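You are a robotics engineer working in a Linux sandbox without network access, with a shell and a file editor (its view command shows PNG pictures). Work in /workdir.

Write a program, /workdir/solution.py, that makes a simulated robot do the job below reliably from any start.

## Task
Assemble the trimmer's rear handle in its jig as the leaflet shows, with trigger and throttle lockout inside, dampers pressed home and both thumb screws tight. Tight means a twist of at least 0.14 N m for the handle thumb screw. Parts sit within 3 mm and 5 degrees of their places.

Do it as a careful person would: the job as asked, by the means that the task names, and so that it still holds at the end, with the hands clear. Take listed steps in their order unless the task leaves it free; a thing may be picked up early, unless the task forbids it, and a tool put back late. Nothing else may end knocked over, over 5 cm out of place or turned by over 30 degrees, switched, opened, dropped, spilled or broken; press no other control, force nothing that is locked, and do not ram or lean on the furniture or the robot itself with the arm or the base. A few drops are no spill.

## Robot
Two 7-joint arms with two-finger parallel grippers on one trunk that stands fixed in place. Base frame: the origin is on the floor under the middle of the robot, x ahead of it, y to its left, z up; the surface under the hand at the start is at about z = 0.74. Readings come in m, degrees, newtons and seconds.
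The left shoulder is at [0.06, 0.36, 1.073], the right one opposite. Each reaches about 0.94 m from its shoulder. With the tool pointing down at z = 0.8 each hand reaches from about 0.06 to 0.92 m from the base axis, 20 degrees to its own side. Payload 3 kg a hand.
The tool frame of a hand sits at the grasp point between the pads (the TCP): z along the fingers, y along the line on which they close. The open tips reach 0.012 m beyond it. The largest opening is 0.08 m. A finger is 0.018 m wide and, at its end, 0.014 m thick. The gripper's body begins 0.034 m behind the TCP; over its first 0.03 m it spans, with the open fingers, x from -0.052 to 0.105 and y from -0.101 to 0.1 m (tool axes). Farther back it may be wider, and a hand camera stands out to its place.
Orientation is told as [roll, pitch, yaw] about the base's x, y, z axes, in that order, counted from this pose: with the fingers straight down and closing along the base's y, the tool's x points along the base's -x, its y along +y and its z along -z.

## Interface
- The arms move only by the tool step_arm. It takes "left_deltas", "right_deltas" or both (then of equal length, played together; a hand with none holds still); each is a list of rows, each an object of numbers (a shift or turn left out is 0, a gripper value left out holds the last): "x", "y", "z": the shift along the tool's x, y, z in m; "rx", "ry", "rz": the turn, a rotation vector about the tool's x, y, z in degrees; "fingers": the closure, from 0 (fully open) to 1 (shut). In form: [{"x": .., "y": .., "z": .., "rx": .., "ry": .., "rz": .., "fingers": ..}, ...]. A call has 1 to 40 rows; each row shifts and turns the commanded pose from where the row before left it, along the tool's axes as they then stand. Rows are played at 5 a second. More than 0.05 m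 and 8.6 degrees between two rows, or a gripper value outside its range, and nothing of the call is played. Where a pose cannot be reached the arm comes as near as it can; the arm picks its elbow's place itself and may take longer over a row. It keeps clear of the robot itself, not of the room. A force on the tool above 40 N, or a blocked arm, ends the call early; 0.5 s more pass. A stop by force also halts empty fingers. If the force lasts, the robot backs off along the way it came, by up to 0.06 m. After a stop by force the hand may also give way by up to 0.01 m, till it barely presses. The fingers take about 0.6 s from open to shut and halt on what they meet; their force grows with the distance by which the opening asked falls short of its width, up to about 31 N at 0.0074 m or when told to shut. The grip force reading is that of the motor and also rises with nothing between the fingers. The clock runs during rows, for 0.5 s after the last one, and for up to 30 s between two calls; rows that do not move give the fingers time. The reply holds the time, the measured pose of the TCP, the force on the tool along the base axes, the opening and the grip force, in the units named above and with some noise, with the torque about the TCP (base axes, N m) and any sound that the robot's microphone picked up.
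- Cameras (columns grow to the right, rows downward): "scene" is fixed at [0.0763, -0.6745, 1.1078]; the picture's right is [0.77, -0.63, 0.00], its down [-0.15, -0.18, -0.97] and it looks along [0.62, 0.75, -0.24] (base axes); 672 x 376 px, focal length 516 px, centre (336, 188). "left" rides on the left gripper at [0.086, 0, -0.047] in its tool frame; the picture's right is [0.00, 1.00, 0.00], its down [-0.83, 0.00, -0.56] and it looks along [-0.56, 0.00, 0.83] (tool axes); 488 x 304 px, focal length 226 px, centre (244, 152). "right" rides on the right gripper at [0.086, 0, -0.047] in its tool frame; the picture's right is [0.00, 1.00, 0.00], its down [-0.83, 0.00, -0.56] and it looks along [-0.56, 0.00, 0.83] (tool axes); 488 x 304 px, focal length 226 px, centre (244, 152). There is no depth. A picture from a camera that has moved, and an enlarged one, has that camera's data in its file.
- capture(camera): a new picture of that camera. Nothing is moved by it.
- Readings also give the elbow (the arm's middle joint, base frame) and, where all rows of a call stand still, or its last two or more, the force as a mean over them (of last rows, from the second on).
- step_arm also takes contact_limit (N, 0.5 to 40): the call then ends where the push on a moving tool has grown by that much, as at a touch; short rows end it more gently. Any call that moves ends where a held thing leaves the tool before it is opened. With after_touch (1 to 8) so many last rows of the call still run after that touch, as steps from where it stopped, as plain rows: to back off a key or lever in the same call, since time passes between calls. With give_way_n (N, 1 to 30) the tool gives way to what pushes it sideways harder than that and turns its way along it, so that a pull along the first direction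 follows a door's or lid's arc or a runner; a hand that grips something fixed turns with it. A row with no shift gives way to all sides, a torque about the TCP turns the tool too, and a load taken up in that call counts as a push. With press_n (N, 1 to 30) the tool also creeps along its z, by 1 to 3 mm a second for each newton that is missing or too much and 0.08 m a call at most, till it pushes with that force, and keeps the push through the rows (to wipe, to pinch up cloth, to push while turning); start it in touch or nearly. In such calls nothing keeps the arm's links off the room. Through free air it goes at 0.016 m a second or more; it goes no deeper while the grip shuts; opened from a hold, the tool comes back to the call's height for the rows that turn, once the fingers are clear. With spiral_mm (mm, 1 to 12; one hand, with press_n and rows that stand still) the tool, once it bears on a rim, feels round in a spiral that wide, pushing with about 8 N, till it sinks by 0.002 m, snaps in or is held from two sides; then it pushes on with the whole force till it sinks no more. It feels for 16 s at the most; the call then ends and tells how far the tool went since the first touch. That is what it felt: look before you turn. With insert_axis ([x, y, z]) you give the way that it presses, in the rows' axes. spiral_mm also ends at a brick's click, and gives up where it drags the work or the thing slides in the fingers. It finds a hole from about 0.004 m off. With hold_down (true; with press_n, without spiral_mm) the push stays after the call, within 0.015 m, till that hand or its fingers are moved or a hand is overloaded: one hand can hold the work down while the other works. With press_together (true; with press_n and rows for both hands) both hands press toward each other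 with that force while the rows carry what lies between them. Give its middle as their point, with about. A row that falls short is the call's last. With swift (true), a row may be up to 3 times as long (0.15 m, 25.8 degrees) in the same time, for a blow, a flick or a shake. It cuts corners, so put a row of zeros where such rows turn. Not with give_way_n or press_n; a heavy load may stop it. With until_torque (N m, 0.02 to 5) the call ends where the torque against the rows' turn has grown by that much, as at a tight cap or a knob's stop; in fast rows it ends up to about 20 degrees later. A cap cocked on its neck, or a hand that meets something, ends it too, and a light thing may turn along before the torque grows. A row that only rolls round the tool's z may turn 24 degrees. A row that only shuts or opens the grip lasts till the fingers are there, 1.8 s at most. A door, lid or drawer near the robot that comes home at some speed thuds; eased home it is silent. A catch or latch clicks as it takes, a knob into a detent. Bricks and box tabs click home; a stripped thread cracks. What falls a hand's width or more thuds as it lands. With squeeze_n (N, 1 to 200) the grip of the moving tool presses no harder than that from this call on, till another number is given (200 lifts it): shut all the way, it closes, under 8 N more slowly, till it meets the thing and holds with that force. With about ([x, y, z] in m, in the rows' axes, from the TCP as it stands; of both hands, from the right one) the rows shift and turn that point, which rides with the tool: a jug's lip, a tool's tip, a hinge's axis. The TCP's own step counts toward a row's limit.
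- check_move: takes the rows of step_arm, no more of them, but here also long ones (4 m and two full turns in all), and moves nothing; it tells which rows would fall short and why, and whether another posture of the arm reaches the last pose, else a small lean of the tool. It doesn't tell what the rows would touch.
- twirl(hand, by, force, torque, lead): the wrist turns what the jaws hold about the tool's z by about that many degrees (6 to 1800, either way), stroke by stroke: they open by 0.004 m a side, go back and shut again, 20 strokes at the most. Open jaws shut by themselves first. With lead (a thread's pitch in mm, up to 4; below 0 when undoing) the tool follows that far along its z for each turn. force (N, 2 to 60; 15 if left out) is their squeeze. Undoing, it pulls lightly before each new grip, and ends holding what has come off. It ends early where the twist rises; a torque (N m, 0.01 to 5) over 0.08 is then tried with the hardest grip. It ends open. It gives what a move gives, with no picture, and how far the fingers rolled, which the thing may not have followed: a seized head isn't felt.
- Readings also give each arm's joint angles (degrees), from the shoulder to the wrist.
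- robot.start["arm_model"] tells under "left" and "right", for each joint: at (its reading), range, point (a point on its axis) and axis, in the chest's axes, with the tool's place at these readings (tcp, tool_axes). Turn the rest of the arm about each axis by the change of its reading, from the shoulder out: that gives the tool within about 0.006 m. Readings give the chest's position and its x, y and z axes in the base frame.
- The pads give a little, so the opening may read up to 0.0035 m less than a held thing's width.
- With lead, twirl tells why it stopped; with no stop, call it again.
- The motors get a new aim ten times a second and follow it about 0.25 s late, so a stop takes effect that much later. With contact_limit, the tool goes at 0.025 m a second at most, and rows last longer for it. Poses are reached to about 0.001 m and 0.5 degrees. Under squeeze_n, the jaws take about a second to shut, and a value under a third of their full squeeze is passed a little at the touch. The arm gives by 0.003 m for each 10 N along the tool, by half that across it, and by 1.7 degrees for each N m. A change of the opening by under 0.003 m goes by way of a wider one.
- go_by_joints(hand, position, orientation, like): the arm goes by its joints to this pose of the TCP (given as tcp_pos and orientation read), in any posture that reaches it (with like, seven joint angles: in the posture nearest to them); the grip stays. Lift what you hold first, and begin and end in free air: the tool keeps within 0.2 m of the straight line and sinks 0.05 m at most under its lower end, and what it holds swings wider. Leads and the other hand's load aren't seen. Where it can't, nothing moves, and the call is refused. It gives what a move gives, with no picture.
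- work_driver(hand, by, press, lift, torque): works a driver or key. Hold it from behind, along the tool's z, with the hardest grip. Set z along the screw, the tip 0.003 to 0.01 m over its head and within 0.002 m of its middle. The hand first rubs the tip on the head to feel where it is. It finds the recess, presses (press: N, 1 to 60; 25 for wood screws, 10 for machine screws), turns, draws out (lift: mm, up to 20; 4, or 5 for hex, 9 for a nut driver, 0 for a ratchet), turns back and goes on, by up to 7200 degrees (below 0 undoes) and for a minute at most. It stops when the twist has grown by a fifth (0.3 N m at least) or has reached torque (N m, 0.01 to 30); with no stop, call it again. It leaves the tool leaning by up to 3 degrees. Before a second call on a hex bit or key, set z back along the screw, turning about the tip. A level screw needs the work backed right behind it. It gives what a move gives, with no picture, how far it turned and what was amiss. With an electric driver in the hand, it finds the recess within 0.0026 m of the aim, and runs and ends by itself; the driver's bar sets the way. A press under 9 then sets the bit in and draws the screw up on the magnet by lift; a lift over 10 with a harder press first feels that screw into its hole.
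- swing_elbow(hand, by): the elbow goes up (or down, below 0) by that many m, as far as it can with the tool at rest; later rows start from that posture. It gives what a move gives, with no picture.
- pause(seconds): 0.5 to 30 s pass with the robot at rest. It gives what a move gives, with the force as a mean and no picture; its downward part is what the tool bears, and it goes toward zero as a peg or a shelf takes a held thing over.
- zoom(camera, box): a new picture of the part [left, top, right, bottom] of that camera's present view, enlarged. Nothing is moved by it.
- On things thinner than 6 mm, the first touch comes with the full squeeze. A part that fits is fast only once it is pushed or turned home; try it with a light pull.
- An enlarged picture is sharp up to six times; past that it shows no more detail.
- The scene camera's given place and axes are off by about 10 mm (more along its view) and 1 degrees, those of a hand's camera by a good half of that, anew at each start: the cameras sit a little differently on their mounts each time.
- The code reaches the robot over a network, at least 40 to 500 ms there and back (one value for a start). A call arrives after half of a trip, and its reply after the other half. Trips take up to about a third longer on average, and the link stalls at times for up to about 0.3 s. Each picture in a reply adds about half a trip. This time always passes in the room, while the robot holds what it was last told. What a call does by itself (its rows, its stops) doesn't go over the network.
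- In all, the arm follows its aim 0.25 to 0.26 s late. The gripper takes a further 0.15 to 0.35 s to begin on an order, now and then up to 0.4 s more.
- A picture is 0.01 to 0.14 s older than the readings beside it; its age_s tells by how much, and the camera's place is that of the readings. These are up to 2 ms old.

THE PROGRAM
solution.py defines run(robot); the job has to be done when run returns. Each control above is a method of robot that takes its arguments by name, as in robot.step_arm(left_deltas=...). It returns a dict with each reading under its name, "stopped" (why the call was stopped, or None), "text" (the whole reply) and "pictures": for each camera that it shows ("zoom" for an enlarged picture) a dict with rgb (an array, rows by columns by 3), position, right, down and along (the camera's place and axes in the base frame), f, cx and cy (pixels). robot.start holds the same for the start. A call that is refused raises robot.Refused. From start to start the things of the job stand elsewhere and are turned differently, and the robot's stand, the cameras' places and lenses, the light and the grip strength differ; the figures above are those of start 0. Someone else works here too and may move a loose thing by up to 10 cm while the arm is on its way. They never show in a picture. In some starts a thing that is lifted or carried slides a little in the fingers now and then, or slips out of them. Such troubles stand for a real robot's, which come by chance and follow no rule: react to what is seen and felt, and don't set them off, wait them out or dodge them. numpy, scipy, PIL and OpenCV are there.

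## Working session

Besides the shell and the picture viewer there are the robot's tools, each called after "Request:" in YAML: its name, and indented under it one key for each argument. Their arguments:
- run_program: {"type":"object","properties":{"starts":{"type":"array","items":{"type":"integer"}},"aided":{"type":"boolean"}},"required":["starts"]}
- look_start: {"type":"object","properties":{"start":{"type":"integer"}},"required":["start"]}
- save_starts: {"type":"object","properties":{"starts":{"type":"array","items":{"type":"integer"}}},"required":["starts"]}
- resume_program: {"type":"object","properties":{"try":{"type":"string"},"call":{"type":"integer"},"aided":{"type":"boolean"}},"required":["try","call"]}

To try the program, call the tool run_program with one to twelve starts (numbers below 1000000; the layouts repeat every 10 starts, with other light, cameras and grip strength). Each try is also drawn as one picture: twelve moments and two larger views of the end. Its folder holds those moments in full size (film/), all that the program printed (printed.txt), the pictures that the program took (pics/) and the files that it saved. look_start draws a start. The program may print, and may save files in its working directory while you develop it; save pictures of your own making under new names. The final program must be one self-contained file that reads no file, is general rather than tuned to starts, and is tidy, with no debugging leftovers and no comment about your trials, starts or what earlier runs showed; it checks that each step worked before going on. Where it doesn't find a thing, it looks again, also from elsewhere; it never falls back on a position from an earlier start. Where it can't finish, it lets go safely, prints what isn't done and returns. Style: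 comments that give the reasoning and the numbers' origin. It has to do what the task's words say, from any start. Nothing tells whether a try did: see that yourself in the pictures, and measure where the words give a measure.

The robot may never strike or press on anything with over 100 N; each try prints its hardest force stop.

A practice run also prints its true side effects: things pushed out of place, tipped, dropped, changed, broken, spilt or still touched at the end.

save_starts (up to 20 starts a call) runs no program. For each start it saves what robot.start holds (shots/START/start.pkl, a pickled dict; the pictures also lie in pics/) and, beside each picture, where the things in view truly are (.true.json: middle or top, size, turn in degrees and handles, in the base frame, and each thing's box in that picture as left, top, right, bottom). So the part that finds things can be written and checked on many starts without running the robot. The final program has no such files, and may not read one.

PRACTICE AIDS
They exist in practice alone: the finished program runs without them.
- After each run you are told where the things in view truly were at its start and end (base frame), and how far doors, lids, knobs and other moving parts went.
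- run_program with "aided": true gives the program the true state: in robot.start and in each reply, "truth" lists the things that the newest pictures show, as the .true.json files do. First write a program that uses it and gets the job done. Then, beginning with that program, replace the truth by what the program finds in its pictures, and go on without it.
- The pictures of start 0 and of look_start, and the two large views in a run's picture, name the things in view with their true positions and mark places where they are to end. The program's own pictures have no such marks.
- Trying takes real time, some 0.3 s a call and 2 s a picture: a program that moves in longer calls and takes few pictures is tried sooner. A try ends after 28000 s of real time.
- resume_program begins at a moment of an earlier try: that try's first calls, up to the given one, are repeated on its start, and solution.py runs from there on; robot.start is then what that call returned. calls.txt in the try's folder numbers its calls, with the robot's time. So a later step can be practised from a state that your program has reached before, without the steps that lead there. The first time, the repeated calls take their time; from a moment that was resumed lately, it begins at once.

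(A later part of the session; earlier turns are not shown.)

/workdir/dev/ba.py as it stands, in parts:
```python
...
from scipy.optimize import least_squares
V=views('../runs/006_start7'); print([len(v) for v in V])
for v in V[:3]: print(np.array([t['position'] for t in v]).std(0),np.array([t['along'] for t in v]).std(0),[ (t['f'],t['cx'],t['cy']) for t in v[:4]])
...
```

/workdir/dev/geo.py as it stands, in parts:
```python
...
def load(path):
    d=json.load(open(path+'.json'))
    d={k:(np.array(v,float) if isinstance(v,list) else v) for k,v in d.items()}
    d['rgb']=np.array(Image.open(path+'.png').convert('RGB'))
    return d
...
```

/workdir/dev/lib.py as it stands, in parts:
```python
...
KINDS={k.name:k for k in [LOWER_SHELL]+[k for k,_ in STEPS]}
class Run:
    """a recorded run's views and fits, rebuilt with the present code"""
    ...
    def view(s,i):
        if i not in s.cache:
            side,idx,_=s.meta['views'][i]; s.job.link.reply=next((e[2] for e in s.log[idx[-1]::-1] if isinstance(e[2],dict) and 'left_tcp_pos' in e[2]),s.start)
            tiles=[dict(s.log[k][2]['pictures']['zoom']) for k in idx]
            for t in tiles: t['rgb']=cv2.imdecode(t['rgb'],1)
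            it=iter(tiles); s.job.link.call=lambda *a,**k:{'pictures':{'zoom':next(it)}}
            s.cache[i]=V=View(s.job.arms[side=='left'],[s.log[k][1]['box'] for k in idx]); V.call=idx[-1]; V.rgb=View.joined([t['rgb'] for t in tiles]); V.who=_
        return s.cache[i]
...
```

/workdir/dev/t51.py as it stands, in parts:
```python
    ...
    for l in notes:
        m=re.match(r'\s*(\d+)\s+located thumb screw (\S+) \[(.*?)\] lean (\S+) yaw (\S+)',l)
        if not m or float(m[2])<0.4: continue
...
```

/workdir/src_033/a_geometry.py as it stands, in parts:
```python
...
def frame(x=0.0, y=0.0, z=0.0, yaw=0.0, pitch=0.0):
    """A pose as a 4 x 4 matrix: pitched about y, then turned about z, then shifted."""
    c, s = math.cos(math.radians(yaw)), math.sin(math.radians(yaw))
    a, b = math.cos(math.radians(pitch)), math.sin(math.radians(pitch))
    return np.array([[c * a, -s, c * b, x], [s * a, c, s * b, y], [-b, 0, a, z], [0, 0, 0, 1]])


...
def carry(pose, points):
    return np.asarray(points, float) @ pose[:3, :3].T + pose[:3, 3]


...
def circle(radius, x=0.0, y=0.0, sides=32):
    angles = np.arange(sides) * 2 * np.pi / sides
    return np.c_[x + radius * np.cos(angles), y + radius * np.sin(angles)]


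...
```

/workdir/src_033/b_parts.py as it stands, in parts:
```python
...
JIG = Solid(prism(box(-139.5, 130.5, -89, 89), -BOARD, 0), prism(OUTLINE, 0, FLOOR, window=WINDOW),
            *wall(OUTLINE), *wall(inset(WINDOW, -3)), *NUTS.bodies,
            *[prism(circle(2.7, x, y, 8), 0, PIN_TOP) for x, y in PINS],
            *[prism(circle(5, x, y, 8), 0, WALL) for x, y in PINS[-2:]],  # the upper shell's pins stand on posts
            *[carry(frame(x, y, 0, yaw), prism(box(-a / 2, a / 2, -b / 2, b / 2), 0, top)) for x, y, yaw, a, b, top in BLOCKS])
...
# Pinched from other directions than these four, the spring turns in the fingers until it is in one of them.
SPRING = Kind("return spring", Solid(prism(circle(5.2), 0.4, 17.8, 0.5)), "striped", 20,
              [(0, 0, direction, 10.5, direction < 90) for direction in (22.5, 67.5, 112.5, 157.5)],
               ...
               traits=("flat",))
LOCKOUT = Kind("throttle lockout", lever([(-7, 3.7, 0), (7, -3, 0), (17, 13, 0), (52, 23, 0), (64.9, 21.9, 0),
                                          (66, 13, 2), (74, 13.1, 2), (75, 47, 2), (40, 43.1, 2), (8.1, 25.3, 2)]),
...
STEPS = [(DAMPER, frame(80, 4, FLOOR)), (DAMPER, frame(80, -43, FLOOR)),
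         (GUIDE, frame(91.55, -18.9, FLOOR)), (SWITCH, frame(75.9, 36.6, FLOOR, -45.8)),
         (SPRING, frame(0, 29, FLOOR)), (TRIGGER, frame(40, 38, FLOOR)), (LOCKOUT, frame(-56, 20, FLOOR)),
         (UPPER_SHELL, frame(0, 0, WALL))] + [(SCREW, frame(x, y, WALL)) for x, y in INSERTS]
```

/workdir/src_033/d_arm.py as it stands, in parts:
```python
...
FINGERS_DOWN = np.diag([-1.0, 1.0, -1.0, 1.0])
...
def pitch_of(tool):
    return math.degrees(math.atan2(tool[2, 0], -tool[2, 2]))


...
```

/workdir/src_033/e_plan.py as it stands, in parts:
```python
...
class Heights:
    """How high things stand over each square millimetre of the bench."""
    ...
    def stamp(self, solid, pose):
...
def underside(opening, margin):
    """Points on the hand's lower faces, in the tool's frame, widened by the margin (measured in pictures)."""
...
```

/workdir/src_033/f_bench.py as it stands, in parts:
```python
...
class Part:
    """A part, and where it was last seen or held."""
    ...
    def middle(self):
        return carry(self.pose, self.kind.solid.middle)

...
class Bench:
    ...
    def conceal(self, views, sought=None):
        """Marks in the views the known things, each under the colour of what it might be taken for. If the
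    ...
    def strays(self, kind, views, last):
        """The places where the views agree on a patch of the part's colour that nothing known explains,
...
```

View /workdir/pics/a.png

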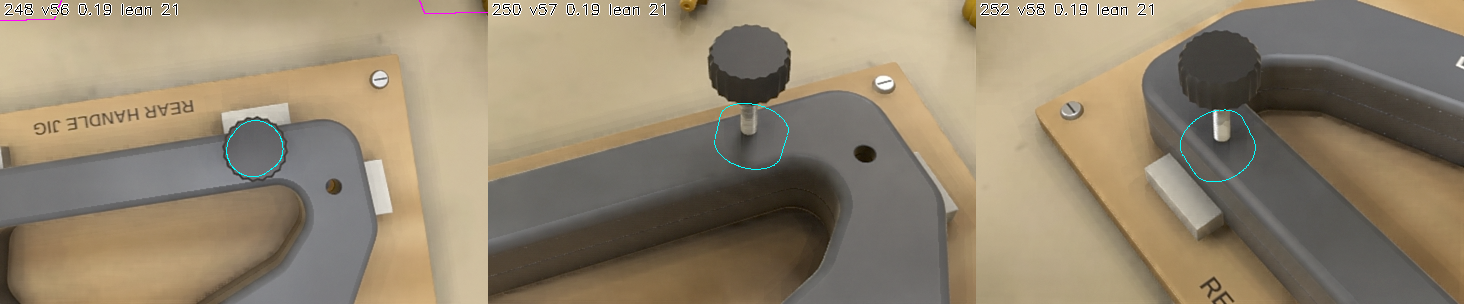

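```bash
cd /workdir/dev; cat lib.py; cat t50.py; cat > t58.py <<'EOF'
from lib import *
ims=[]
for run,calls in (('034_start30',(308,353,397,492,537)),('034_start34',(164,187,210,258,279,300)),('034_start33',(335,))):
    start,log=pickle.load(open(f'/workdir/runs/{run}/log.pkl','rb')); m=pickle.load(open(f'/workdir/runs/{run}/meta.pkl','rb'))
    H=Heights(m['others']).stamp(JIG,m['jig'])
    K={k.name:k for k,_ in STEPS}
    for n,p,s in m['parts']: H.stamp(K[n].solid,p)
    im=cv2.cvtColor(cv2.resize(((H.grid-735)*4).clip(0,255).astype(np.uint8),None,fx=2,fy=2),cv2.COLOR_GRAY2BGR)
    for c in calls:
        r=log[c-1][2]
        pose=frame(*(1000*np.array(r['right_tcp_pos']))); pose[:3,:3]=Rotation.from_euler('xyz',r['right_orientation'],degrees=True).as_matrix(); pose=pose@FINGERS_DOWN
        print(run,c,pose[:3,3],round(pitch_of(pose)),r['right_opening'],r['stopped'])
        P=carry(pose,underside(13,0))
        for p in P[P[:,2]<772]: cv2.circle(im,tuple((2*(p[:2]-H.CORNER))[::-1].astype(int).tolist()),1,(0,0,255),-1)
        for t in r['truth']: cv2.circle(im,tuple((2*(1000*np.array(t['centre'][:2])-H.CORNER))[::-1].astype(int).tolist()),3,(0,255,0),-1)
    c=(2*(pose[:2,3]-H.CORNER)).astype(int)
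    ims.append(im[c[0]-280:c[0]+280,c[1]-280:c[1]+280])
cv2.imwrite('/workdir/pics/a.png',np.hstack(ims))
EOF
./py t58.py
```

```text
import glob,pickle,sys,re,time
from PIL import Image
exec(''.join(open(f).read() for f in sorted(glob.glob('/workdir/src/[a-z]_*.py'))))
np.set_printoptions(suppress=True,linewidth=160)
def loadlog(run):
    start,log=pickle.load(open(glob.glob(f'/workdir/runs/{run}*/log.pkl')[0],'rb'))
    for n,k,r in log:
        if isinstance(r,dict):
            for p in r.get('pictures',{}).values(): p['rgb']=cv2.imdecode(p['rgb'],1)
    return start,log
class Done(Exception): pass
class Replay:
    """feeds the recorded replies back; moves are matched loosely"""
    class Refused(Exception): pass
    def __init__(s,run): s.start,s.log=loadlog(run); s.i=0
    def __getattr__(s,name):
        def f(**k):
            if s.i>=len(s.log): raise Done('log ended')
            n,kk,r=s.log[s.i]; s.i+=1
            if n!=name: raise Done(f'call {s.i}: log has {n}, asked {name}')
            if isinstance(r,str): raise s.Refused(r)
            return r
        return f
_init=View.__init__
ALL=[]
def draw(view,items,gam=0.8):
    im=np.ascontiguousarray((255*(view.rgb/255.)**gam).astype(np.uint8))
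    f=view.fingers().astype(np.uint8); im[(f>0)&(cv2.erode(f,np.ones((3,3)))==0)]=(255,0,255)
    for solid,pose in [(s,p) for k,p in items for s,_ in k.looks]:
        ic=inv(view.camera)@pose; p,n=solid.silhouette(view,ic,int(65*solid.radius**.5))
        for x,y in np.round(view.pixels(carry(ic,p))).astype(int): im[y,x]=(0,255,255)
    return np.ascontiguousarray(im[::-1,::-1])
def sheet(ims,out,cols=4):
    h=max(i.shape[0] for i in ims); w=max(i.shape[1] for i in ims); W=np.zeros((h*((len(ims)+cols-1)//cols),w*cols,3),np.uint8)
    for k,im in enumerate(ims): W[k//cols*h:k//cols*h+im.shape[0],k%cols*w:k%cols*w+im.shape[1]]=im
    Image.fromarray(W).save('/workdir/pics/'+out+'.png')
KINDS={k.name:k for k in [LOWER_SHELL]+[k for k,_ in STEPS]}
class Run:
    """a recorded run's views and fits, rebuilt with the present code"""
    def __init__(s,run):
        s.dir=glob.glob(f'/workdir/runs/{run}*/')[0]
        s.start,s.log=pickle.load(open(s.dir+'log.pkl','rb')); s.meta=m=pickle.load(open(s.dir+'meta.pkl','rb'))
        class R: start=s.start
        s.job=j=Job(R); j.jig=j.bench.jig=m['jig']; s.fits=m['fits']; s.cache={}
        for a in j.arms: a.mount,_,a.table_colour=m['arms'][a.side]; a.calibrated=True
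        for a in j.arms: a.offset=m.get('offsets',{}).get(a.side,np.zeros(3))
    def view(s,i):
        if i not in s.cache:
            side,idx,_=s.meta['views'][i]; s.job.link.reply=next((e[2] for e in s.log[idx[-1]::-1] if isinstance(e[2],dict) and 'left_tcp_pos' in e[2]),s.start)
            tiles=[dict(s.log[k][2]['pictures']['zoom']) for k in idx]
            for t in tiles: t['rgb']=cv2.imdecode(t['rgb'],1)
            it=iter(tiles); s.job.link.call=lambda *a,**k:{'pictures':{'zoom':next(it)}}
            s.cache[i]=V=View(s.job.arms[side=='left'],[s.log[k][1]['box'] for k in idx]); V.call=idx[-1]; V.rgb=View.joined([t['rgb'] for t in tiles]); V.who=_
        return s.cache[i]
def label(im,t): cv2.putText(im,t,(3,14),0,0.5,(255,255,255),2); cv2.putText(im,t,(3,14),0,0.5,(0,0,0),1); return im
# t50.py RUN call : settle and plan from a recorded recognise
from lib import *
def note(*a): print(' '.join(str(np.round(x,1)) if not isinstance(x,(str,bool)) else str(x) for x in a))
def setup(run,call,again=False):
    r=Run(run); b=r.job.bench; b.others,b.bare=r.meta['others'],r.meta['bare']
    for a in r.job.arms: a.room=Heights(b.others)
    f=[f for f in r.fits if f[6]=='recognise' and r.meta['views'][f[1][-1]][1][-1]<=call][-1]
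    b.parts=[Part(KINDS[n],q,l) for n,q,l in f[4]['parts']]
    part=[q for q in b.parts if q.lost and q.kind.name==f[0]][0]
    p=f[5][0]; r.view(f[1][0])
    if again: s,p=recognise(part.kind.fallen,b.conceal([r.view(v) for v in f[1]],part.kind),f[2],b.heights())
    b.settle(part,p); return r,b,part
if __name__=='__main__':
  for a in sys.argv[1:]:
    run,call,*more=a.split(':'); print('==',a)
    r,b,part=setup(run,int(call),'shell' in more); part.misses=int('miss' in more); t=time.time()
    try:
        T,d=r.job.plan(part,b.jig@[s for k,s in STEPS if k is part.kind][0])
        if not T.width: print('   drag by',(T.goal[:3,3]-part.pose[:3,3]).round())
    except Trouble as e: print(e)
    print('   ',round(time.time()-t,1),'s')
034_start30 308 [ 837.2 -174.8  775.6] 48 0.0129 stopped in row 12 (right hand): the force on the tool changed by as much as was asked; the commanded pose now lies on the row's line, as far along as the tool got
034_start30 353 [ 833.6 -176.6  779.7] 42 0.0128 stopped in row 9 (right hand): the force on the tool changed by as much as was asked; the commanded pose now lies on the row's line, as far along as the tool got
034_start30 397 [ 835.9 -184.   777.8] -42 0.0129 stopped in row 10 (right hand): the force on the tool changed by as much as was asked; the commanded pose now lies on the row's line, as far along as the tool got
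034_start30 492 [ 834.  -173.3  784.8] 54 0.0132 stopped in row 7 (right hand): the force on the tool changed by as much as was asked; the commanded pose now lies on the row's line, as far along as the tool got
034_start30 537 [ 837.3 -176.3  777.4] 30 0.0131 stopped in row 10 (right hand): the force on the tool changed by as much as was asked; the commanded pose now lies on the row's line, as far along as the tool got
034_start34 164 [ 824.7 -228.6  779. ] 48 0.0132 stopped in row 9 (right hand): the force on the tool changed by as much as was asked; the commanded pose now lies on the row's line, as far along as the tool got
034_start34 187 [ 825.  -230.3  781.1] -36 0.0128 stopped in row 9 (right hand): the force on the tool changed by as much as was asked; the commanded pose now lies on the row's line, as far along as the tool got
034_start34 210 [ 825.2 -231.3  775.9] -36 0.0129 stopped in row 13 (right hand): the force on the tool changed by as much as was asked; the commanded pose now lies on the row's line, as far along as the tool got
034_start34 258 [ 825.  -229.   773.8] 48 0.0125 stopped in row 11 (right hand): the force on the tool changed by as much as was asked; the commanded pose now lies on the row's line, as far along as the tool got
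034_start34 279 [ 826.3 -230.6  781.2] -36 0.0126 stopped in row 8 (right hand): the force on the tool changed by as much as was asked; the commanded pose now lies on the row's line, as far along as the tool got
034_start34 300 [ 823.8 -228.3  775.5] -30 0.0126 stopped in row 11 (right hand): the force on the tool changed by as much as was asked; the commanded pose now lies on the row's line, as far along as the tool got
034_start33 335 [ 762.3 -130.6  792.1] 0 0.0244 stopped in row 5 (right hand): the force on the tool changed by as much as was asked; the commanded pose now lies on the row's line, as far along as the tool got
```

View /workdir/pics/a.png

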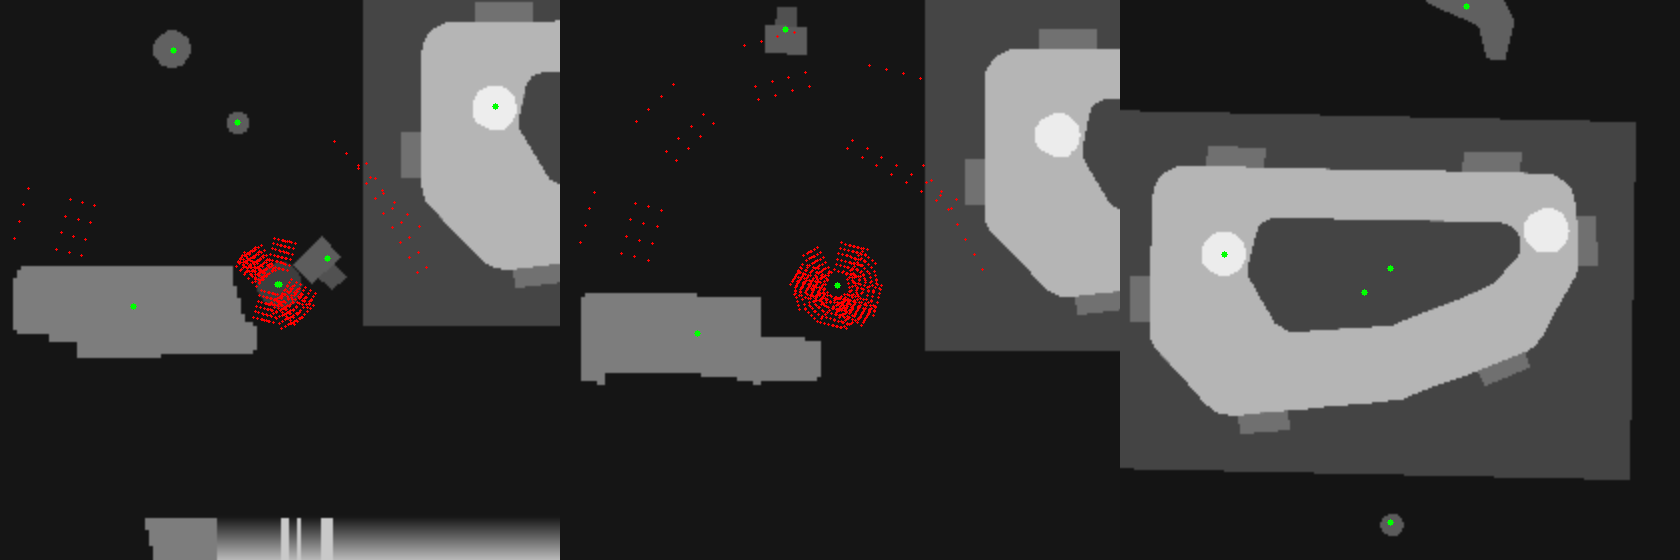

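```bash
cd /workdir/dev; ls ../runs/*/log.pkl | tr '\n' ' ' | sed 's#../runs/##g; s#/log.pkl##g'; cat t51.py; cat > t59.py <<'EOF'
# strays against truth
from lib import *
def note(*a): pass
def cases(run):
    r=Run(run); b=r.job.bench; b.others,b.bare=r.meta['others'],r.meta['bare']; V=r.meta['views']; seen=[]
    for i in range(len(V)-1):
        if V[i][2]=='nearby' and V[i+1][2]=='nearby':
            f=[f for f in r.fits if f[6]=='recognise' and f[1][0]>i]
            if not f: continue
            f=f[0]; b.parts=[Part(KINDS[n],q,l) for n,q,l in f[4]['parts']]
            part=[q for q in b.parts if q.lost and q.kind.name==f[0]][0]
            word={'upper shell':'upper','throttle lockout':'lockout','thumb screw':'thumb','return spring':'return'}.get(f[0],f[0].split()[-1])
            T=[]
            for n,k,q in r.log[V[i][1][0]-1:V[i+1][1][-1]+3]:
                if isinstance(q,dict): T+=[1000*np.array(t['centre']) for t in q.get('truth',[]) if word in t['name']]
            T=[t for t in T if all(np.linalg.norm(t[:2]-p.middle[:2])>6 for p in b.known if p.kind is part.kind)]
            if not T or any(np.linalg.norm(T[0]-s)<3 for s in seen): continue
            seen.append(T[0]); r.cache={}
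            yield r,b,part,[r.view(i),r.view(i+1)],T[0]
if __name__=='__main__':
  for run in sys.argv[1:]:
    try:
      for r,b,part,views,t in cases(run):
        last=np.r_[part.middle[:2],b.table+15]
        S=b.strays(part.kind,b.conceal(views),last)
        d=[np.linalg.norm(p[:2]-t[:2]) for s,p in S]; k=[i for i,x in enumerate(d) if x<22]
        print(run,views[0].call,part.kind.name[-6:],t.round(),'rank',k[0] if k else '-', (S[k[0]][1]-t).round() if k else '',[round(float(s),2) for s,p in S])
    except Exception as e: print(run,repr(e))
EOF
time ./py t59.py $(ls ../runs/0{2,3}*/log.pkl | sed 's#../runs/##g; s#/log.pkl##g') > /tmp/s0.txt; cat /tmp/s0.txt | cut -c1-140
```

```text
010_start0 010_start2 010_start5 011_start0 012_start0 012_start1 012_start3 012_start4 013_start0 013_start3 013_start4 014_start3 014_start5 015_start0 016_start0 017_start1 017_start2 017_start3 017_start5 017_start7 017_start8 017_start9 018_start1 018_start3 022_start3 023_start10 023_start14 023_start15 025_start19 026_start17 027_start24 027_start26 028_start31 028_start32 028_start34 028_start38 028_start40 028_start41 034_start30 034_start31 034_start32 034_start33 034_start34 034_start36 # located screws against the truth
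import pickle,glob,sys,re,numpy as np
for pre in sys.argv[1:]:
  for d in sorted(glob.glob(f'/workdir/runs/{pre}*')):
    try: notes=open(d+'/notes.txt').read().splitlines()
    except: continue
    if not any('located thumb' in l for l in notes): continue
    start,log=pickle.load(open(d+'/log.pkl','rb'))
    for l in notes:
        m=re.match(r'\s*(\d+)\s+located thumb screw (\S+) \[(.*?)\] lean (\S+) yaw (\S+)',l)
        if not m or float(m[2])<0.4: continue
        c=int(m[1]); p=np.array(m[3].split(),float)
        for i in range(c-1,0,-1):
            r=log[i][2]
            if isinstance(r,dict) and 'truth' in r and log[i][0]!='zoom':
                T=r['truth']; T=T if isinstance(T,list) else T.get('things',T)
                t=[t for t in T if 'thumb screw' in t['name']]
                if t: break
        t=min(t,key=lambda t:np.linalg.norm(1000*np.array(t['centre'])-p))
        print(d[-11:],c,'score',m[2],p.round(1),'lean',m[4],'| true',(1000*np.array(t['centre'])).round(1),t.get('tilt'))
  stray [ 625.         -132.5         745.09759221] 0.6590618422866537
  stray [635.         -92.5        745.09759221] 0.16868839077032113
022_start3 91 rigger [ 627. -127.  749.] rank 0 [-2. -6. -4.] [0.66, 0.17]
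  stray [ 617.5        -135.          745.09759221] 0.6259478714826853
022_start3 123 rigger [ 618. -136.  755.] rank 0 [ -0.   1. -10.] [0.63]
  stray [ 620.         -142.5         745.09759221] 0.6282052168558788
  stray [ 592.5        -112.5         745.09759221] 0.16562510706923966
022_start3 157 rigger [ 619. -143.  755.] rank 0 [  1.   0. -10.] [0.63, 0.17]
022_start3 183 rigger [728. -85.   9.] rank -  []
  stray [ 650.         -147.5         745.39584541] 0.3020689797745229
023_start14 139  guide [ 648. -150.  746.] rank 0 [ 2.  2. -1.] [0.3]
  stray [ 695.         -310.          758.39584541] 0.25125123281273876
023_start14 169  guide [ 699. -308.  749.] rank 0 [-4. -2.  9.] [0.25]
  stray [737.5        297.5        745.39584541] 0.33819384210756503
  stray [845.         365.         745.39584541] 0.2830138078532326
023_start14 333  shell [785. 324. 747.] rank -  [0.34, 0.28]
  stray [655.         155.         745.39584541] 0.3429550884042194
  stray [780.         165.         745.39584541] 0.2817552087267051
  stray [555.         232.5        764.39584541] 0.12487139767570497
  stray [997.5        -22.5        764.39584541] 0.12008921355077547
023_start14 376  shell [710. 155. 747.] rank -  [0.34, 0.28, 0.12, 0.12]
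  stray [975.         -60.         771.29701044] 0.4452654743582003
  stray [975.         -40.         771.29701044] 0.44100561805787714
  stray [970.         -20.         771.29701044] 0.3925319215976825
  stray [ 545.         -170.          771.29701044] 0.38444418604234043
025_start19 113  screw [ 421. -194.    8.] rank -  [0.45, 0.44, 0.39, 0.38]
  stray [720.         132.5        745.19466745] 0.3282207399087749
  stray [710.         257.5        745.19466745] 0.23840630293579626
  stray [555.         225.         764.19466745] 0.154455659326806
  stray [837.5        260.         745.19466745] 0.12328924809921962
026_start17 94  shell [702. 181. 757.] rank -  [0.33, 0.24, 0.15, 0.12]
  stray [752.5        200.         745.19466745] 0.3090486680444277
  stray [630.         172.5        745.19466745] 0.24431563914037605
  stray [865.         260.         745.19466745] 0.12002480015218552
026_start17 128  shell [700. 178. 747.] rank -  [0.31, 0.24, 0.12]
  stray [ 777.5        -392.5         745.19466745] 0.8399188416674223
  stray [ 995.         -415.          771.19466745] 0.5062636637247271
  stray [ 990.         -395.          771.19466745] 0.4788978438746104
  stray [ 990.         -375.          771.19466745] 0.47276873334319003
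026_start17 185  screw [ 777. -405.  748.] rank 0 [ 0. 12. -3.] [0.84, 0.51, 0.48, 0.47]
  stray [ 990.         -270.          771.19466745] 0.43693845127811104
  stray [ 992.5        -250.          771.19466745] 0.42360299274937874
  stray [ 700.         -270.          770.19466745] 0.4219468437299014
  stray [ 992.5        -230.          771.19466745] 0.3603221487948599
026_start17 246  screw [ 705. -278.  777.] rank 2 [-5.  8. -7.] [0.44, 0.42, 0.42, 0.36]
  stray [ 745.         -200.          745.29116729] 0.7192846759809269
027_start24 98 damper [ 744. -203.  749.] rank 0 [ 1.  3. -4.] [0.72]
  stray [ 680.         -240.          745.29116729] 0.7075174555290827
027_start24 162 damper [ 680. -243.  749.] rank 0 [ 0.  3. -4.] [0.71]
  stray [ 782.5        -175.          757.29116729] 0.7007233664499475
  stray [ 760.         -185.          809.29116729] 0.19785493883421323
027_start24 220  guide [ 776. -172.  762.] rank 0 [ 6. -3. -5.] [0.7, 0.2]
  stray [ 700.         -307.5         745.29116729] 0.20970705960606204
027_start24 252  guide [ 700. -308.  749.] rank 0 [ 0.  0. -4.] [0.21]
  stray [ 727.5        -330.          745.30162232] 0.7273248801606492
027_start26 191 switch [ 727. -335.  749.] rank 0 [ 0.  5. -4.] [0.73]
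  stray [ 802.5        -185.          765.30162232] 0.7358870384865824
  stray [ 997.5        -275.          764.30162232] 0.21611997762929644
  stray [ 797.5        -205.          809.30162232] 0.1668597936196666
  stray [ 692.5        -157.5         761.30162232] 0.13261210203285706
027_start26 275 spring [ 804. -184.  761.] rank 0 [-2. -1.  4.] [0.74, 0.22, 0.17, 0.13]
  stray [ 780.         -212.5         749.29274824] 0.5145878177166527
  stray [ 972.5        -205.          771.29274824] 0.48635754614455357
  stray [ 972.5        -142.5         771.29274824] 0.48100630811618117
  stray [ 555.         -132.5         771.29274824] 0.472521051021177
028_start31 168  screw [ 781. -220.  757.] rank 0 [-1.  8. -8.] [0.51, 0.49, 0.48, 0.47]
  stray [ 700.         -170.          745.29274824] 0.7500822242135039
  stray [977.5        -50.         771.29274824] 0.44186305769206474
  stray [ 545.         -165.          771.29274824] 0.3873749487440938
  stray [ 545.         -145.          771.29274824] 0.378727176320286
028_start31 203  screw [ 707. -181.  751.] rank 0 [-7. 11. -6.] [0.75, 0.44, 0.39, 0.38]
  stray [ 697.5        -172.5         745.29274824] 0.7516533452325661
  stray [977.5        -50.         771.29274824] 0.44391617741015454
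  stray [ 545.         -167.5         771.29274824] 0.3825975575799468
  stray [ 545.         -147.5         771.29274824] 0.3705711256645571
028_start31 471  screw [ 703. -183.  751.] rank 0 [-6. 10. -6.] [0.75, 0.44, 0.38, 0.37]
  stray [ 692.5        -175.          745.29274824] 0.7619069349475112
  stray [975.         -55.         771.29274824] 0.4390347385116559
  stray [ 545.         -170.          771.29274824] 0.3864213660944272
  stray [ 545.         -150.          771.29274824] 0.3785932876126277
028_start31 529  screw [ 700. -185.  751.] rank 0 [-8. 10. -6.] [0.76, 0.44, 0.39, 0.38]
  stray [ 730.         -222.5         745.29274824] 0.7093358526744543
  stray [975.         -50.         771.29274824] 0.41666010746204746
  stray [ 545.         -170.          771.29274824] 0.36729785182593394
  stray [ 545.         -150.          771.29274824] 0.3592950048441582
028_start31 603  screw [ 740. -216.  751.] rank 0 [-10.  -6.  -6.] [0.71, 0.42, 0.37, 0.36]
  stray [890.         132.5        745.39516572] 0.35514381821546187
  stray [765.         122.5        745.39516572] 0.33952144123745126
  stray [ 605.         -120.          764.39516572] 0.1927249755651687
  stray [ 605.         -247.5         764.39516572] 0.12919820613362412
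028_start32 139  shell [836. 138. 747.] rank -  [0.36, 0.34, 0.19, 0.13]
  stray [660.         -52.5        745.39516572] 0.609146265318775
  stray [660.         -72.5        771.39516572] 0.2720603899870708
  stray [ 782.5        -110.          783.39516572] 0.2649009855576536
  stray [ 797.5       -130.         757.3951416] 0.23794312741360657
028_start32 241  screw [653. -45. 751.] rank 0 [ 7. -8. -6.] [0.61, 0.27, 0.26, 0.24]
  stray [702.5        -50.         745.39516572] 0.7850701440703953
  stray [ 782.5        -107.5         783.39516572] 0.2773772574263841
  stray [740.         260.         745.39516572] 0.25716286785380055
  stray [ 802.5        -282.5         761.39516572] 0.2472715485032612
028_start32 273  screw [710. -56. 748.] rank 0 [-8.  6. -3.] [0.79, 0.28, 0.26, 0.25]
  stray [ 767.5       -192.5        745.2944979] 0.5596802338328581
  stray [ 765.        -212.5        749.2944979] 0.5345448748380977
  stray [ 555.        -182.5        771.2944979] 0.46375326568206976
  stray [ 997.5       -225.         771.2944979] 0.44817750619530333
028_start34 199  screw [ 764. -203.  757.] rank 0 [  4.  10. -12.] [0.56, 0.53, 0.46, 0.45]
  stray [ 737.5       -217.5        745.2944979] 0.7682930327925473
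  stray [ 997.5       -215.         771.2944979] 0.44220483820634754
  stray [ 997.5       -185.         764.2944979] 0.42983809891640845
  stray [ 987.5       -125.         771.2944979] 0.38057316218117637
028_start34 236  screw [ 727. -215.  751.] rank 0 [10. -2. -6.] [0.77, 0.44, 0.43, 0.38]
  stray [ 740.        -220.         745.2944979] 0.8291712614081598
  stray [ 997.5       -220.         771.2944979] 0.44112705233494576
  stray [ 997.5       -182.5        764.2944979] 0.42707344999734426
  stray [ 987.5       -200.         771.2944979] 0.37988183961413796
028_start34 296  screw [ 745. -230.  748.] rank 0 [-5. 10. -3.] [0.83, 0.44, 0.43, 0.38]
  stray [742.5         -2.5        757.29449463] 0.7286527585150783
  stray [555.        -95.        771.2944979] 0.43323239747563014
  stray [ 555.        -117.5        771.2944979] 0.43164335177119106
  stray [982.5       -82.5       771.2944979] 0.4242863926449799
028_start34 367  screw [742.   4. 769.] rank 0 [  0.  -6. -12.] [0.73, 0.43, 0.43, 0.42]
  stray [742.5         15.         757.29449463] 0.7468233951391712
  stray [737.5         -5.         757.29449463] 0.5605534990392939
  stray [ 985.        -105.         771.2944979] 0.4599504677163404
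  stray [552.5        75.        771.2944979] 0.45759999222050624
028_start34 563  screw [743.   7. 769.] rank 0 [ -0.   8. -12.] [0.75, 0.56, 0.46, 0.46]
  stray [742.5        295.         758.29774468] 0.34510637823042534
  stray [867.5        265.         745.29774468] 0.2584102381249152
  stray [950.         360.         745.29774468] 0.12743461569170755
028_start38 127  shell [814. 266. 747.] rank -  [0.35, 0.26, 0.13]
  stray [ 885.         -250.          745.29774468] 0.6888122339309753
  stray [ 865.         -245.          771.29774468] 0.6131952924479966
  stray [ 960.         -132.5         771.29774468] 0.455287590664925
  stray [ 965.         -110.          771.29774468] 0.4376370041847558
028_start38 203  screw [ 888. -250.  757.] rank 0 [ -3.   0. -12.] [0.69, 0.61, 0.46, 0.44]
  stray [ 690.         -290.          745.29774468] 0.4674233697574136
  stray [ 950.         -285.          771.29774468] 0.45590917148302634
  stray [ 955.         -265.          764.29774468] 0.44219311893276697
  stray [ 957.5        -230.          764.29774468] 0.43254478846745353
028_start38 234  screw [ 690. -283.  757.] rank 0 [  0.  -7. -12.] [0.47, 0.46, 0.44, 0.43]
  stray [ 695.         -302.5         745.29774468] 0.8068886084760556
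  stray [ 950.         -285.          771.29774468] 0.4599417279970277
  stray [ 955.         -265.          764.29774468] 0.44693318581544406
  stray [ 957.5        -230.          764.29774468] 0.4377023059414545
028_start38 271  screw [ 691. -292.  751.] rank 0 [  4. -10.  -6.] [0.81, 0.46, 0.45, 0.44]
  stray [ 702.5        -300.          745.29774468] 0.8297073783036287
  stray [ 950.         -285.          771.29774468] 0.456283694466187
  stray [ 955.         -265.          764.29774468] 0.4449376901779058
  stray [ 947.5        -245.          771.29774468] 0.43140269788742347
028_start38 302  screw [ 706. -310.  748.] rank 0 [-4. 10. -3.] [0.83, 0.46, 0.44, 0.43]
  stray [730.          -7.5        761.29774468] 0.6805532422683365
  stray [725.         -27.5        809.29774468] 0.49269146137106556
  stray [747.5          2.5        757.29774468] 0.4425265083173667
  stray [545.         -97.5        771.29774468] 0.39575009774345266
028_start38 365  screw [732.  -9. 797.] rank 0 [ -2.   2. -36.] [0.68, 0.49, 0.44, 0.4]
  stray [700.          62.5        745.29774468] 0.6736879154423203
  stray [ 962.5        -120.          771.29774468] 0.4611050504983594
  stray [ 965.         -100.          771.29774468] 0.449769088828868
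  stray [927.5        -90.         797.29774468] 0.43234375454355567
028_start38 406  screw [688.  63. 751.] rank 0 [12. -0. -6.] [0.67, 0.46, 0.45, 0.43]
  stray [692.5         65.         745.29774468] 0.8285154808706061
  stray [ 962.5        -120.          771.29774468] 0.46397409274838547
  stray [ 965.         -100.          771.29774468] 0.4518080806167082
  stray [927.5        -90.         797.29774468] 0.43619645672293894
028_start38 471  screw [683.  64. 748.] rank 0 [10.  1. -3.] [0.83, 0.46, 0.45, 0.44]
  stray [855.         160.         745.29318776] 0.361892520582972
  stray [730.         140.         745.29318776] 0.2315478902858432
  stray [960.          90.         745.29318776] 0.18088160623322044
  stray [555.         -10.         764.29318776] 0.13473604617367402
028_start40 122  shell [826. 149. 761.] rank -  [0.36, 0.23, 0.18, 0.13]
  stray [710.         315.         745.29318776] 0.3115782887129818
  stray [727.5        190.         745.29318776] 0.22780999690532866
  stray [557.5        235.         764.29318776] 0.16553319153862206
028_start40 294  shell [701. 260. 747.] rank -  [0.31, 0.23, 0.17]
  stray [ 960.         -197.5         764.29318776] 0.6995650635445598
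  stray [ 940.         -142.5         753.29318776] 0.6945567808952201
  stray [967.5        -42.5        764.29318776] 0.5599999976829417
  stray [960.         -62.5        771.29318776] 0.5468554299707463
028_start40 354  screw [ 929. -152.  751.] rank 1 [11. 10.  2.] [0.7, 0.69, 0.56, 0.55]
  stray [875.         192.5        745.29058593] 0.34917063911837626
  stray [825.          77.5        757.29058593] 0.25401519579836007
  stray [655.         230.         745.29058593] 0.1567543066604629
  stray [997.5        -30.         745.29058593] 0.12926812992877154
028_start41 146  shell [862. 157. 759.] rank -  [0.35, 0.25, 0.16, 0.13]
  stray [800.         200.         745.29058593] 0.3569255435837446
  stray [782.5        325.         745.29058593] 0.28138817884785383
  stray [555.          20.         764.29058593] 0.1370583620595308
028_start41 180  shell [800. 258. 747.] rank -  [0.36, 0.28, 0.14]
  stray [ 975.         -195.          771.29058593] 0.6555056236036084
  stray [ 970.         -175.          771.29058593] 0.5629059196734519
  stray [ 817.5        -215.          745.29058593] 0.5560901291814974
  stray [997.5        -45.         753.29058593] 0.4798486862673648
028_start41 255  screw [ 809. -216.  757.] rank 2 [  8.   1. -12.] [0.66, 0.56, 0.56, 0.48]
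  stray [ 705.         -170.          749.29058593] 0.7589609147442685
  stray [997.5        -40.         758.29058593] 0.4556240943658665
  stray [980.         -52.5        771.29058593] 0.44572603493172724
  stray [997.5        -20.         764.29058593] 0.4391712403331252
028_start41 350  screw [ 711. -180.  751.] rank 0 [-6. 10. -2.] [0.76, 0.46, 0.45, 0.44]
  stray [ 700.         -170.          745.29058593] 0.873050329451545
  stray [995.         -45.         758.29058593] 0.4551259784407009
  stray [977.5        -57.5        771.29058593] 0.4437442851407011
  stray [995.         -25.         764.29058593] 0.4416552844603135
028_start41 385  screw [ 695. -160.  748.] rank 0 [  5. -10.  -3.] [0.87, 0.46, 0.44, 0.44]
  stray [ 762.5        -170.          745.29058593] 0.6469899815997072
  stray [ 972.5        -205.          771.29058593] 0.4511640131808611
  stray [ 972.5        -185.          771.29058593] 0.4171410538141554
  stray [ 972.5        -165.          771.29058593] 0.3931019039078871
028_start41 455  screw [ 763. -164.  757.] rank 0 [ -0.  -6. -12.] [0.65, 0.45, 0.42, 0.39]
  stray [ 837.5        -135.          757.49327604] 0.8030851285590599
  stray [ 955.         -200.          771.49327604] 0.6538942759241422
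  stray [ 955.         -127.5         771.49327604] 0.6281997492788574
  stray [955.         -60.         771.49327604] 0.6249838156631924
034_start30 121  screw [ 825. -134.  763.] rank 0 [12. -1. -6.] [0.8, 0.65, 0.63, 0.62]
  stray [ 702.5        -167.5         745.49327604] 0.8534355335751806
  stray [ 950.         -150.          771.49327604] 0.42875719459601724
  stray [ 955.         -130.          764.49327604] 0.4226305642006515
  stray [955.         -62.5        771.49327604] 0.4083127037200508
034_start30 154  screw [ 696. -161.  748.] rank 0 [ 6. -6. -3.] [0.85, 0.43, 0.42, 0.41]
  stray [ 955.         -207.5         771.49327604] 0.6186100577608689
  stray [ 955.         -187.5         771.49327604] 0.5445037294176264
  stray [ 955.         -167.5         771.49327604] 0.5139627425965625
  stray [ 955.         -147.5         771.49327604] 0.4881995231875628
034_start30 218  screw [ 839. -178.  757.] rank -  [0.62, 0.54, 0.51, 0.49]
  stray [765.         -87.5        809.29474141] 0.5608141424722802
  stray [ 972.5        -195.          771.29474141] 0.5043450725080271
  stray [977.5        -57.5        771.29474141] 0.47399588943334753
  stray [ 970.         -175.          771.29474141] 0.4729400394890994
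034_start31 124  screw [758. -80. 797.] rank 0 [ 7. -8. 12.] [0.56, 0.5, 0.47, 0.47]
  stray [ 775.         -160.          749.29474141] 0.686383275216539
  stray [ 785.         -137.5         745.29474141] 0.4613595431547621
  stray [ 765.         -137.5         745.29474141] 0.43278845052604076
  stray [755.         -82.5        783.29474141] 0.4073385569577284
034_start31 190  screw [ 776. -153.  757.] rank 0 [-1. -7. -8.] [0.69, 0.46, 0.43, 0.41]
  stray [ 700.         -182.5         745.29474141] 0.8346937343723838
  stray [977.5        -60.         771.29474141] 0.424817348703011
  stray [755.         -82.5        783.29474141] 0.40296863277344325
  stray [765.         -65.         757.29474141] 0.3177483110773484
034_start31 221  screw [ 690. -181.  748.] rank 0 [10. -2. -3.] [0.83, 0.42, 0.4, 0.32]
  stray [ 692.5        -217.5         745.39862189] 0.7998140850262891
  stray [ 797.5        -267.5         783.39862189] 0.26580320169974025
  stray [ 880.         -387.5         749.39862189] 0.22769936116630382
  stray [ 870.         -407.5         753.39862189] 0.21563522634667917
034_start32 152  screw [ 701. -225.  748.] rank 0 [-8.  8. -3.] [0.8, 0.27, 0.23, 0.22]
  stray [ 780.         -107.5         765.39862189] 0.5803527603326961
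  stray [797.5        -97.5        757.39862189] 0.40684458017318587
  stray [ 592.5        -125.          771.39862189] 0.37578952569019164
  stray [ 795.         -130.          757.39862061] 0.3591557434802938
034_start32 222  screw [ 785. -108.  782.] rank 0 [ -5.   0. -17.] [0.58, 0.41, 0.38, 0.36]
  stray [ 700.         -272.5         757.19474708] 0.6599703358242871
  stray [ 995.         -267.5         771.19474708] 0.4209036586303857
  stray [ 990.         -195.          764.19474708] 0.4124971925472964
  stray [ 997.5        -235.          764.19474708] 0.41014725654219203
034_start33 125  screw [ 688. -277.  759.] rank 0 [12.  4. -2.] [0.66, 0.42, 0.41, 0.41]
  stray [ 700.         -330.          745.19474708] 0.8470943324313952
  stray [ 997.5        -275.          771.19474708] 0.41200305600427883
  stray [ 997.5        -237.5         764.19474708] 0.3901313429354874
  stray [ 542.5        -287.5         771.19474708] 0.38571384082632443
034_start33 163  screw [ 696. -320.  748.] rank 0 [  4. -10.  -3.] [0.85, 0.41, 0.39, 0.39]
  stray [ 762.5        -117.5         757.19474708] 0.8289865475197709
  stray [ 975.         -127.5         771.19474708] 0.4501001332510408
  stray [ 992.5        -197.5         764.19474708] 0.43705806573225336
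  stray [ 972.5        -107.5         771.19474708] 0.4258434906952451
034_start33 240  screw [ 753. -126.  760.] rank 0 [10.  8. -3.] [0.83, 0.45, 0.44, 0.43]
  stray [ 762.5        -120.          757.19474708] 0.90027169116515
  stray [ 975.         -115.          771.19474708] 0.4675102818776633
  stray [ 992.5        -200.          764.19474708] 0.4578447521392211
  stray [747.5        -82.5        757.19474708] 0.45422882770332074
034_start33 291  screw [ 754. -130.  760.] rank 0 [ 8. 10. -3.] [0.9, 0.47, 0.46, 0.45]
  stray [ 765.         -127.5         757.19474708] 0.8983366169052852
  stray [ 975.         -120.          771.19474708] 0.4666530941271069
  stray [ 995.         -207.5         764.19474708] 0.45732133558353305
  stray [ 555.         -145.          771.19474708] 0.4436183995213672
034_start33 319  screw [ 756. -136.  760.] rank 0 [ 9.  8. -3.] [0.9, 0.47, 0.46, 0.44]
  stray [700.          30.         745.19474708] 0.7968777991731151
  stray [ 992.5        -195.          758.19474708] 0.3370696323578223
  stray [ 977.5        -177.5         771.19474708] 0.33525488571493745
  stray [ 992.5        -222.5         764.19474708] 0.3239029880226656
034_start33 376  screw [690.  36. 751.] rank 0 [10. -6. -6.] [0.8, 0.34, 0.34, 0.32]
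  stray [700.          30.         745.19474708] 0.8106876666206133
  stray [ 990.         -192.5         764.19474708] 0.4040150308805226
  stray [ 995.         -220.          764.19474708] 0.39739800341148585
  stray [ 977.5        -175.          771.19474708] 0.3780496299919305
034_start33 415  screw [710.  24. 751.] rank 0 [-10.   6.  -6.] [0.81, 0.4, 0.4, 0.38]
  stray [ 822.5       -237.5        749.2936246] 0.6156211825496556
  stray [ 555.        -200.         771.2936246] 0.4726243767754522
  stray [ 997.5       -225.         771.2936246] 0.4384679723181061
  stray [ 995.        -205.         771.2936246] 0.42825261974508344
034_start34 148  screw [ 826. -230.  757.] rank 0 [-4. -8. -8.] [0.62, 0.47, 0.44, 0.43]
  stray [ 747.5       -230.         745.2936246] 0.809037786254369
  stray [ 997.5       -232.5        771.2936246] 0.4187643191493984
  stray [ 992.5       -202.5        771.2936246] 0.41864166333155217
  stray [ 997.5       -182.5        764.2936246] 0.4108331274669568
034_start34 365  screw [ 735. -228.  751.] rank 0 [12. -2. -6.] [0.81, 0.42, 0.42, 0.41]
  stray [ 750.        -230.         745.2936246] 0.8286054504926532
  stray [ 997.5       -235.         771.2936246] 0.4262544597833991
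  stray [ 997.5       -182.5        764.2936246] 0.41929775563127875
  stray [ 995.        -215.         771.2936246] 0.4175788276121536
034_start34 401  screw [ 746. -219.  751.] rank 0 [  4. -11.  -6.] [0.83, 0.43, 0.42, 0.42]
  stray [745.          2.5       761.2936246] 0.7218364108923708
  stray [740.        -95.        757.2936246] 0.3992994649812211
  stray [557.5       -85.        771.2936246] 0.37971371472464793
  stray [ 557.5       -105.         771.2936246] 0.3766941971898942
034_start34 472  screw [743.  10. 769.] rank 0 [ 2. -8. -8.] [0.72, 0.4, 0.38, 0.38]
  stray [ 747.5        -190.          770.39451677] 0.6669712102084651
  stray [ 997.5        -242.5         771.39451677] 0.4624536750134039
  stray [ 755.         -210.          800.39451677] 0.4438447078479432
  stray [ 997.5        -222.5         771.39451677] 0.442866039476894
034_start36 111  screw [ 755. -181.  763.] rank 0 [-8. -9.  7.] [0.67, 0.46, 0.44, 0.44]
  stray [ 697.5        -330.          745.39451677] 0.7724548437655923
  stray [ 997.5        -242.5         771.39451677] 0.4346053418243075
  stray [ 997.5        -310.          771.39451677] 0.4251684066331095
  stray [ 545.         -267.5         771.39451677] 0.2966728740061501
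034_start36 141  screw [ 705. -341.  751.] rank 0 [-8. 11. -6.] [0.77, 0.43, 0.43, 0.3]
  stray [ 700.         -330.          745.39451677] 0.8015192891804686
  stray [ 995.         -242.5         771.39451677] 0.4345772886596902
  stray [ 995.         -307.5         771.39451677] 0.4112825796708621
  stray [ 545.         -327.5         771.39451677] 0.26631306510301495
034_start36 172  screw [ 693. -321.  751.] rank 0 [ 7. -9. -6.] [0.8, 0.43, 0.41, 0.27]
  stray [715.         -92.5        776.39451677] 0.4033302752704483
  stray [ 545.         -122.5         771.39451677] 0.37321262365872965
  stray [722.5        -72.5        765.39451677] 0.3581900426420161
  stray [745.         -80.         757.39451677] 0.34604798109929524
034_start36 241  screw [715. -89. 797.] rank 0 [  0.  -4. -21.] [0.4, 0.37, 0.36, 0.35]
real	0m24.767s
user	0m24.303s
sys	0m0.745s
```

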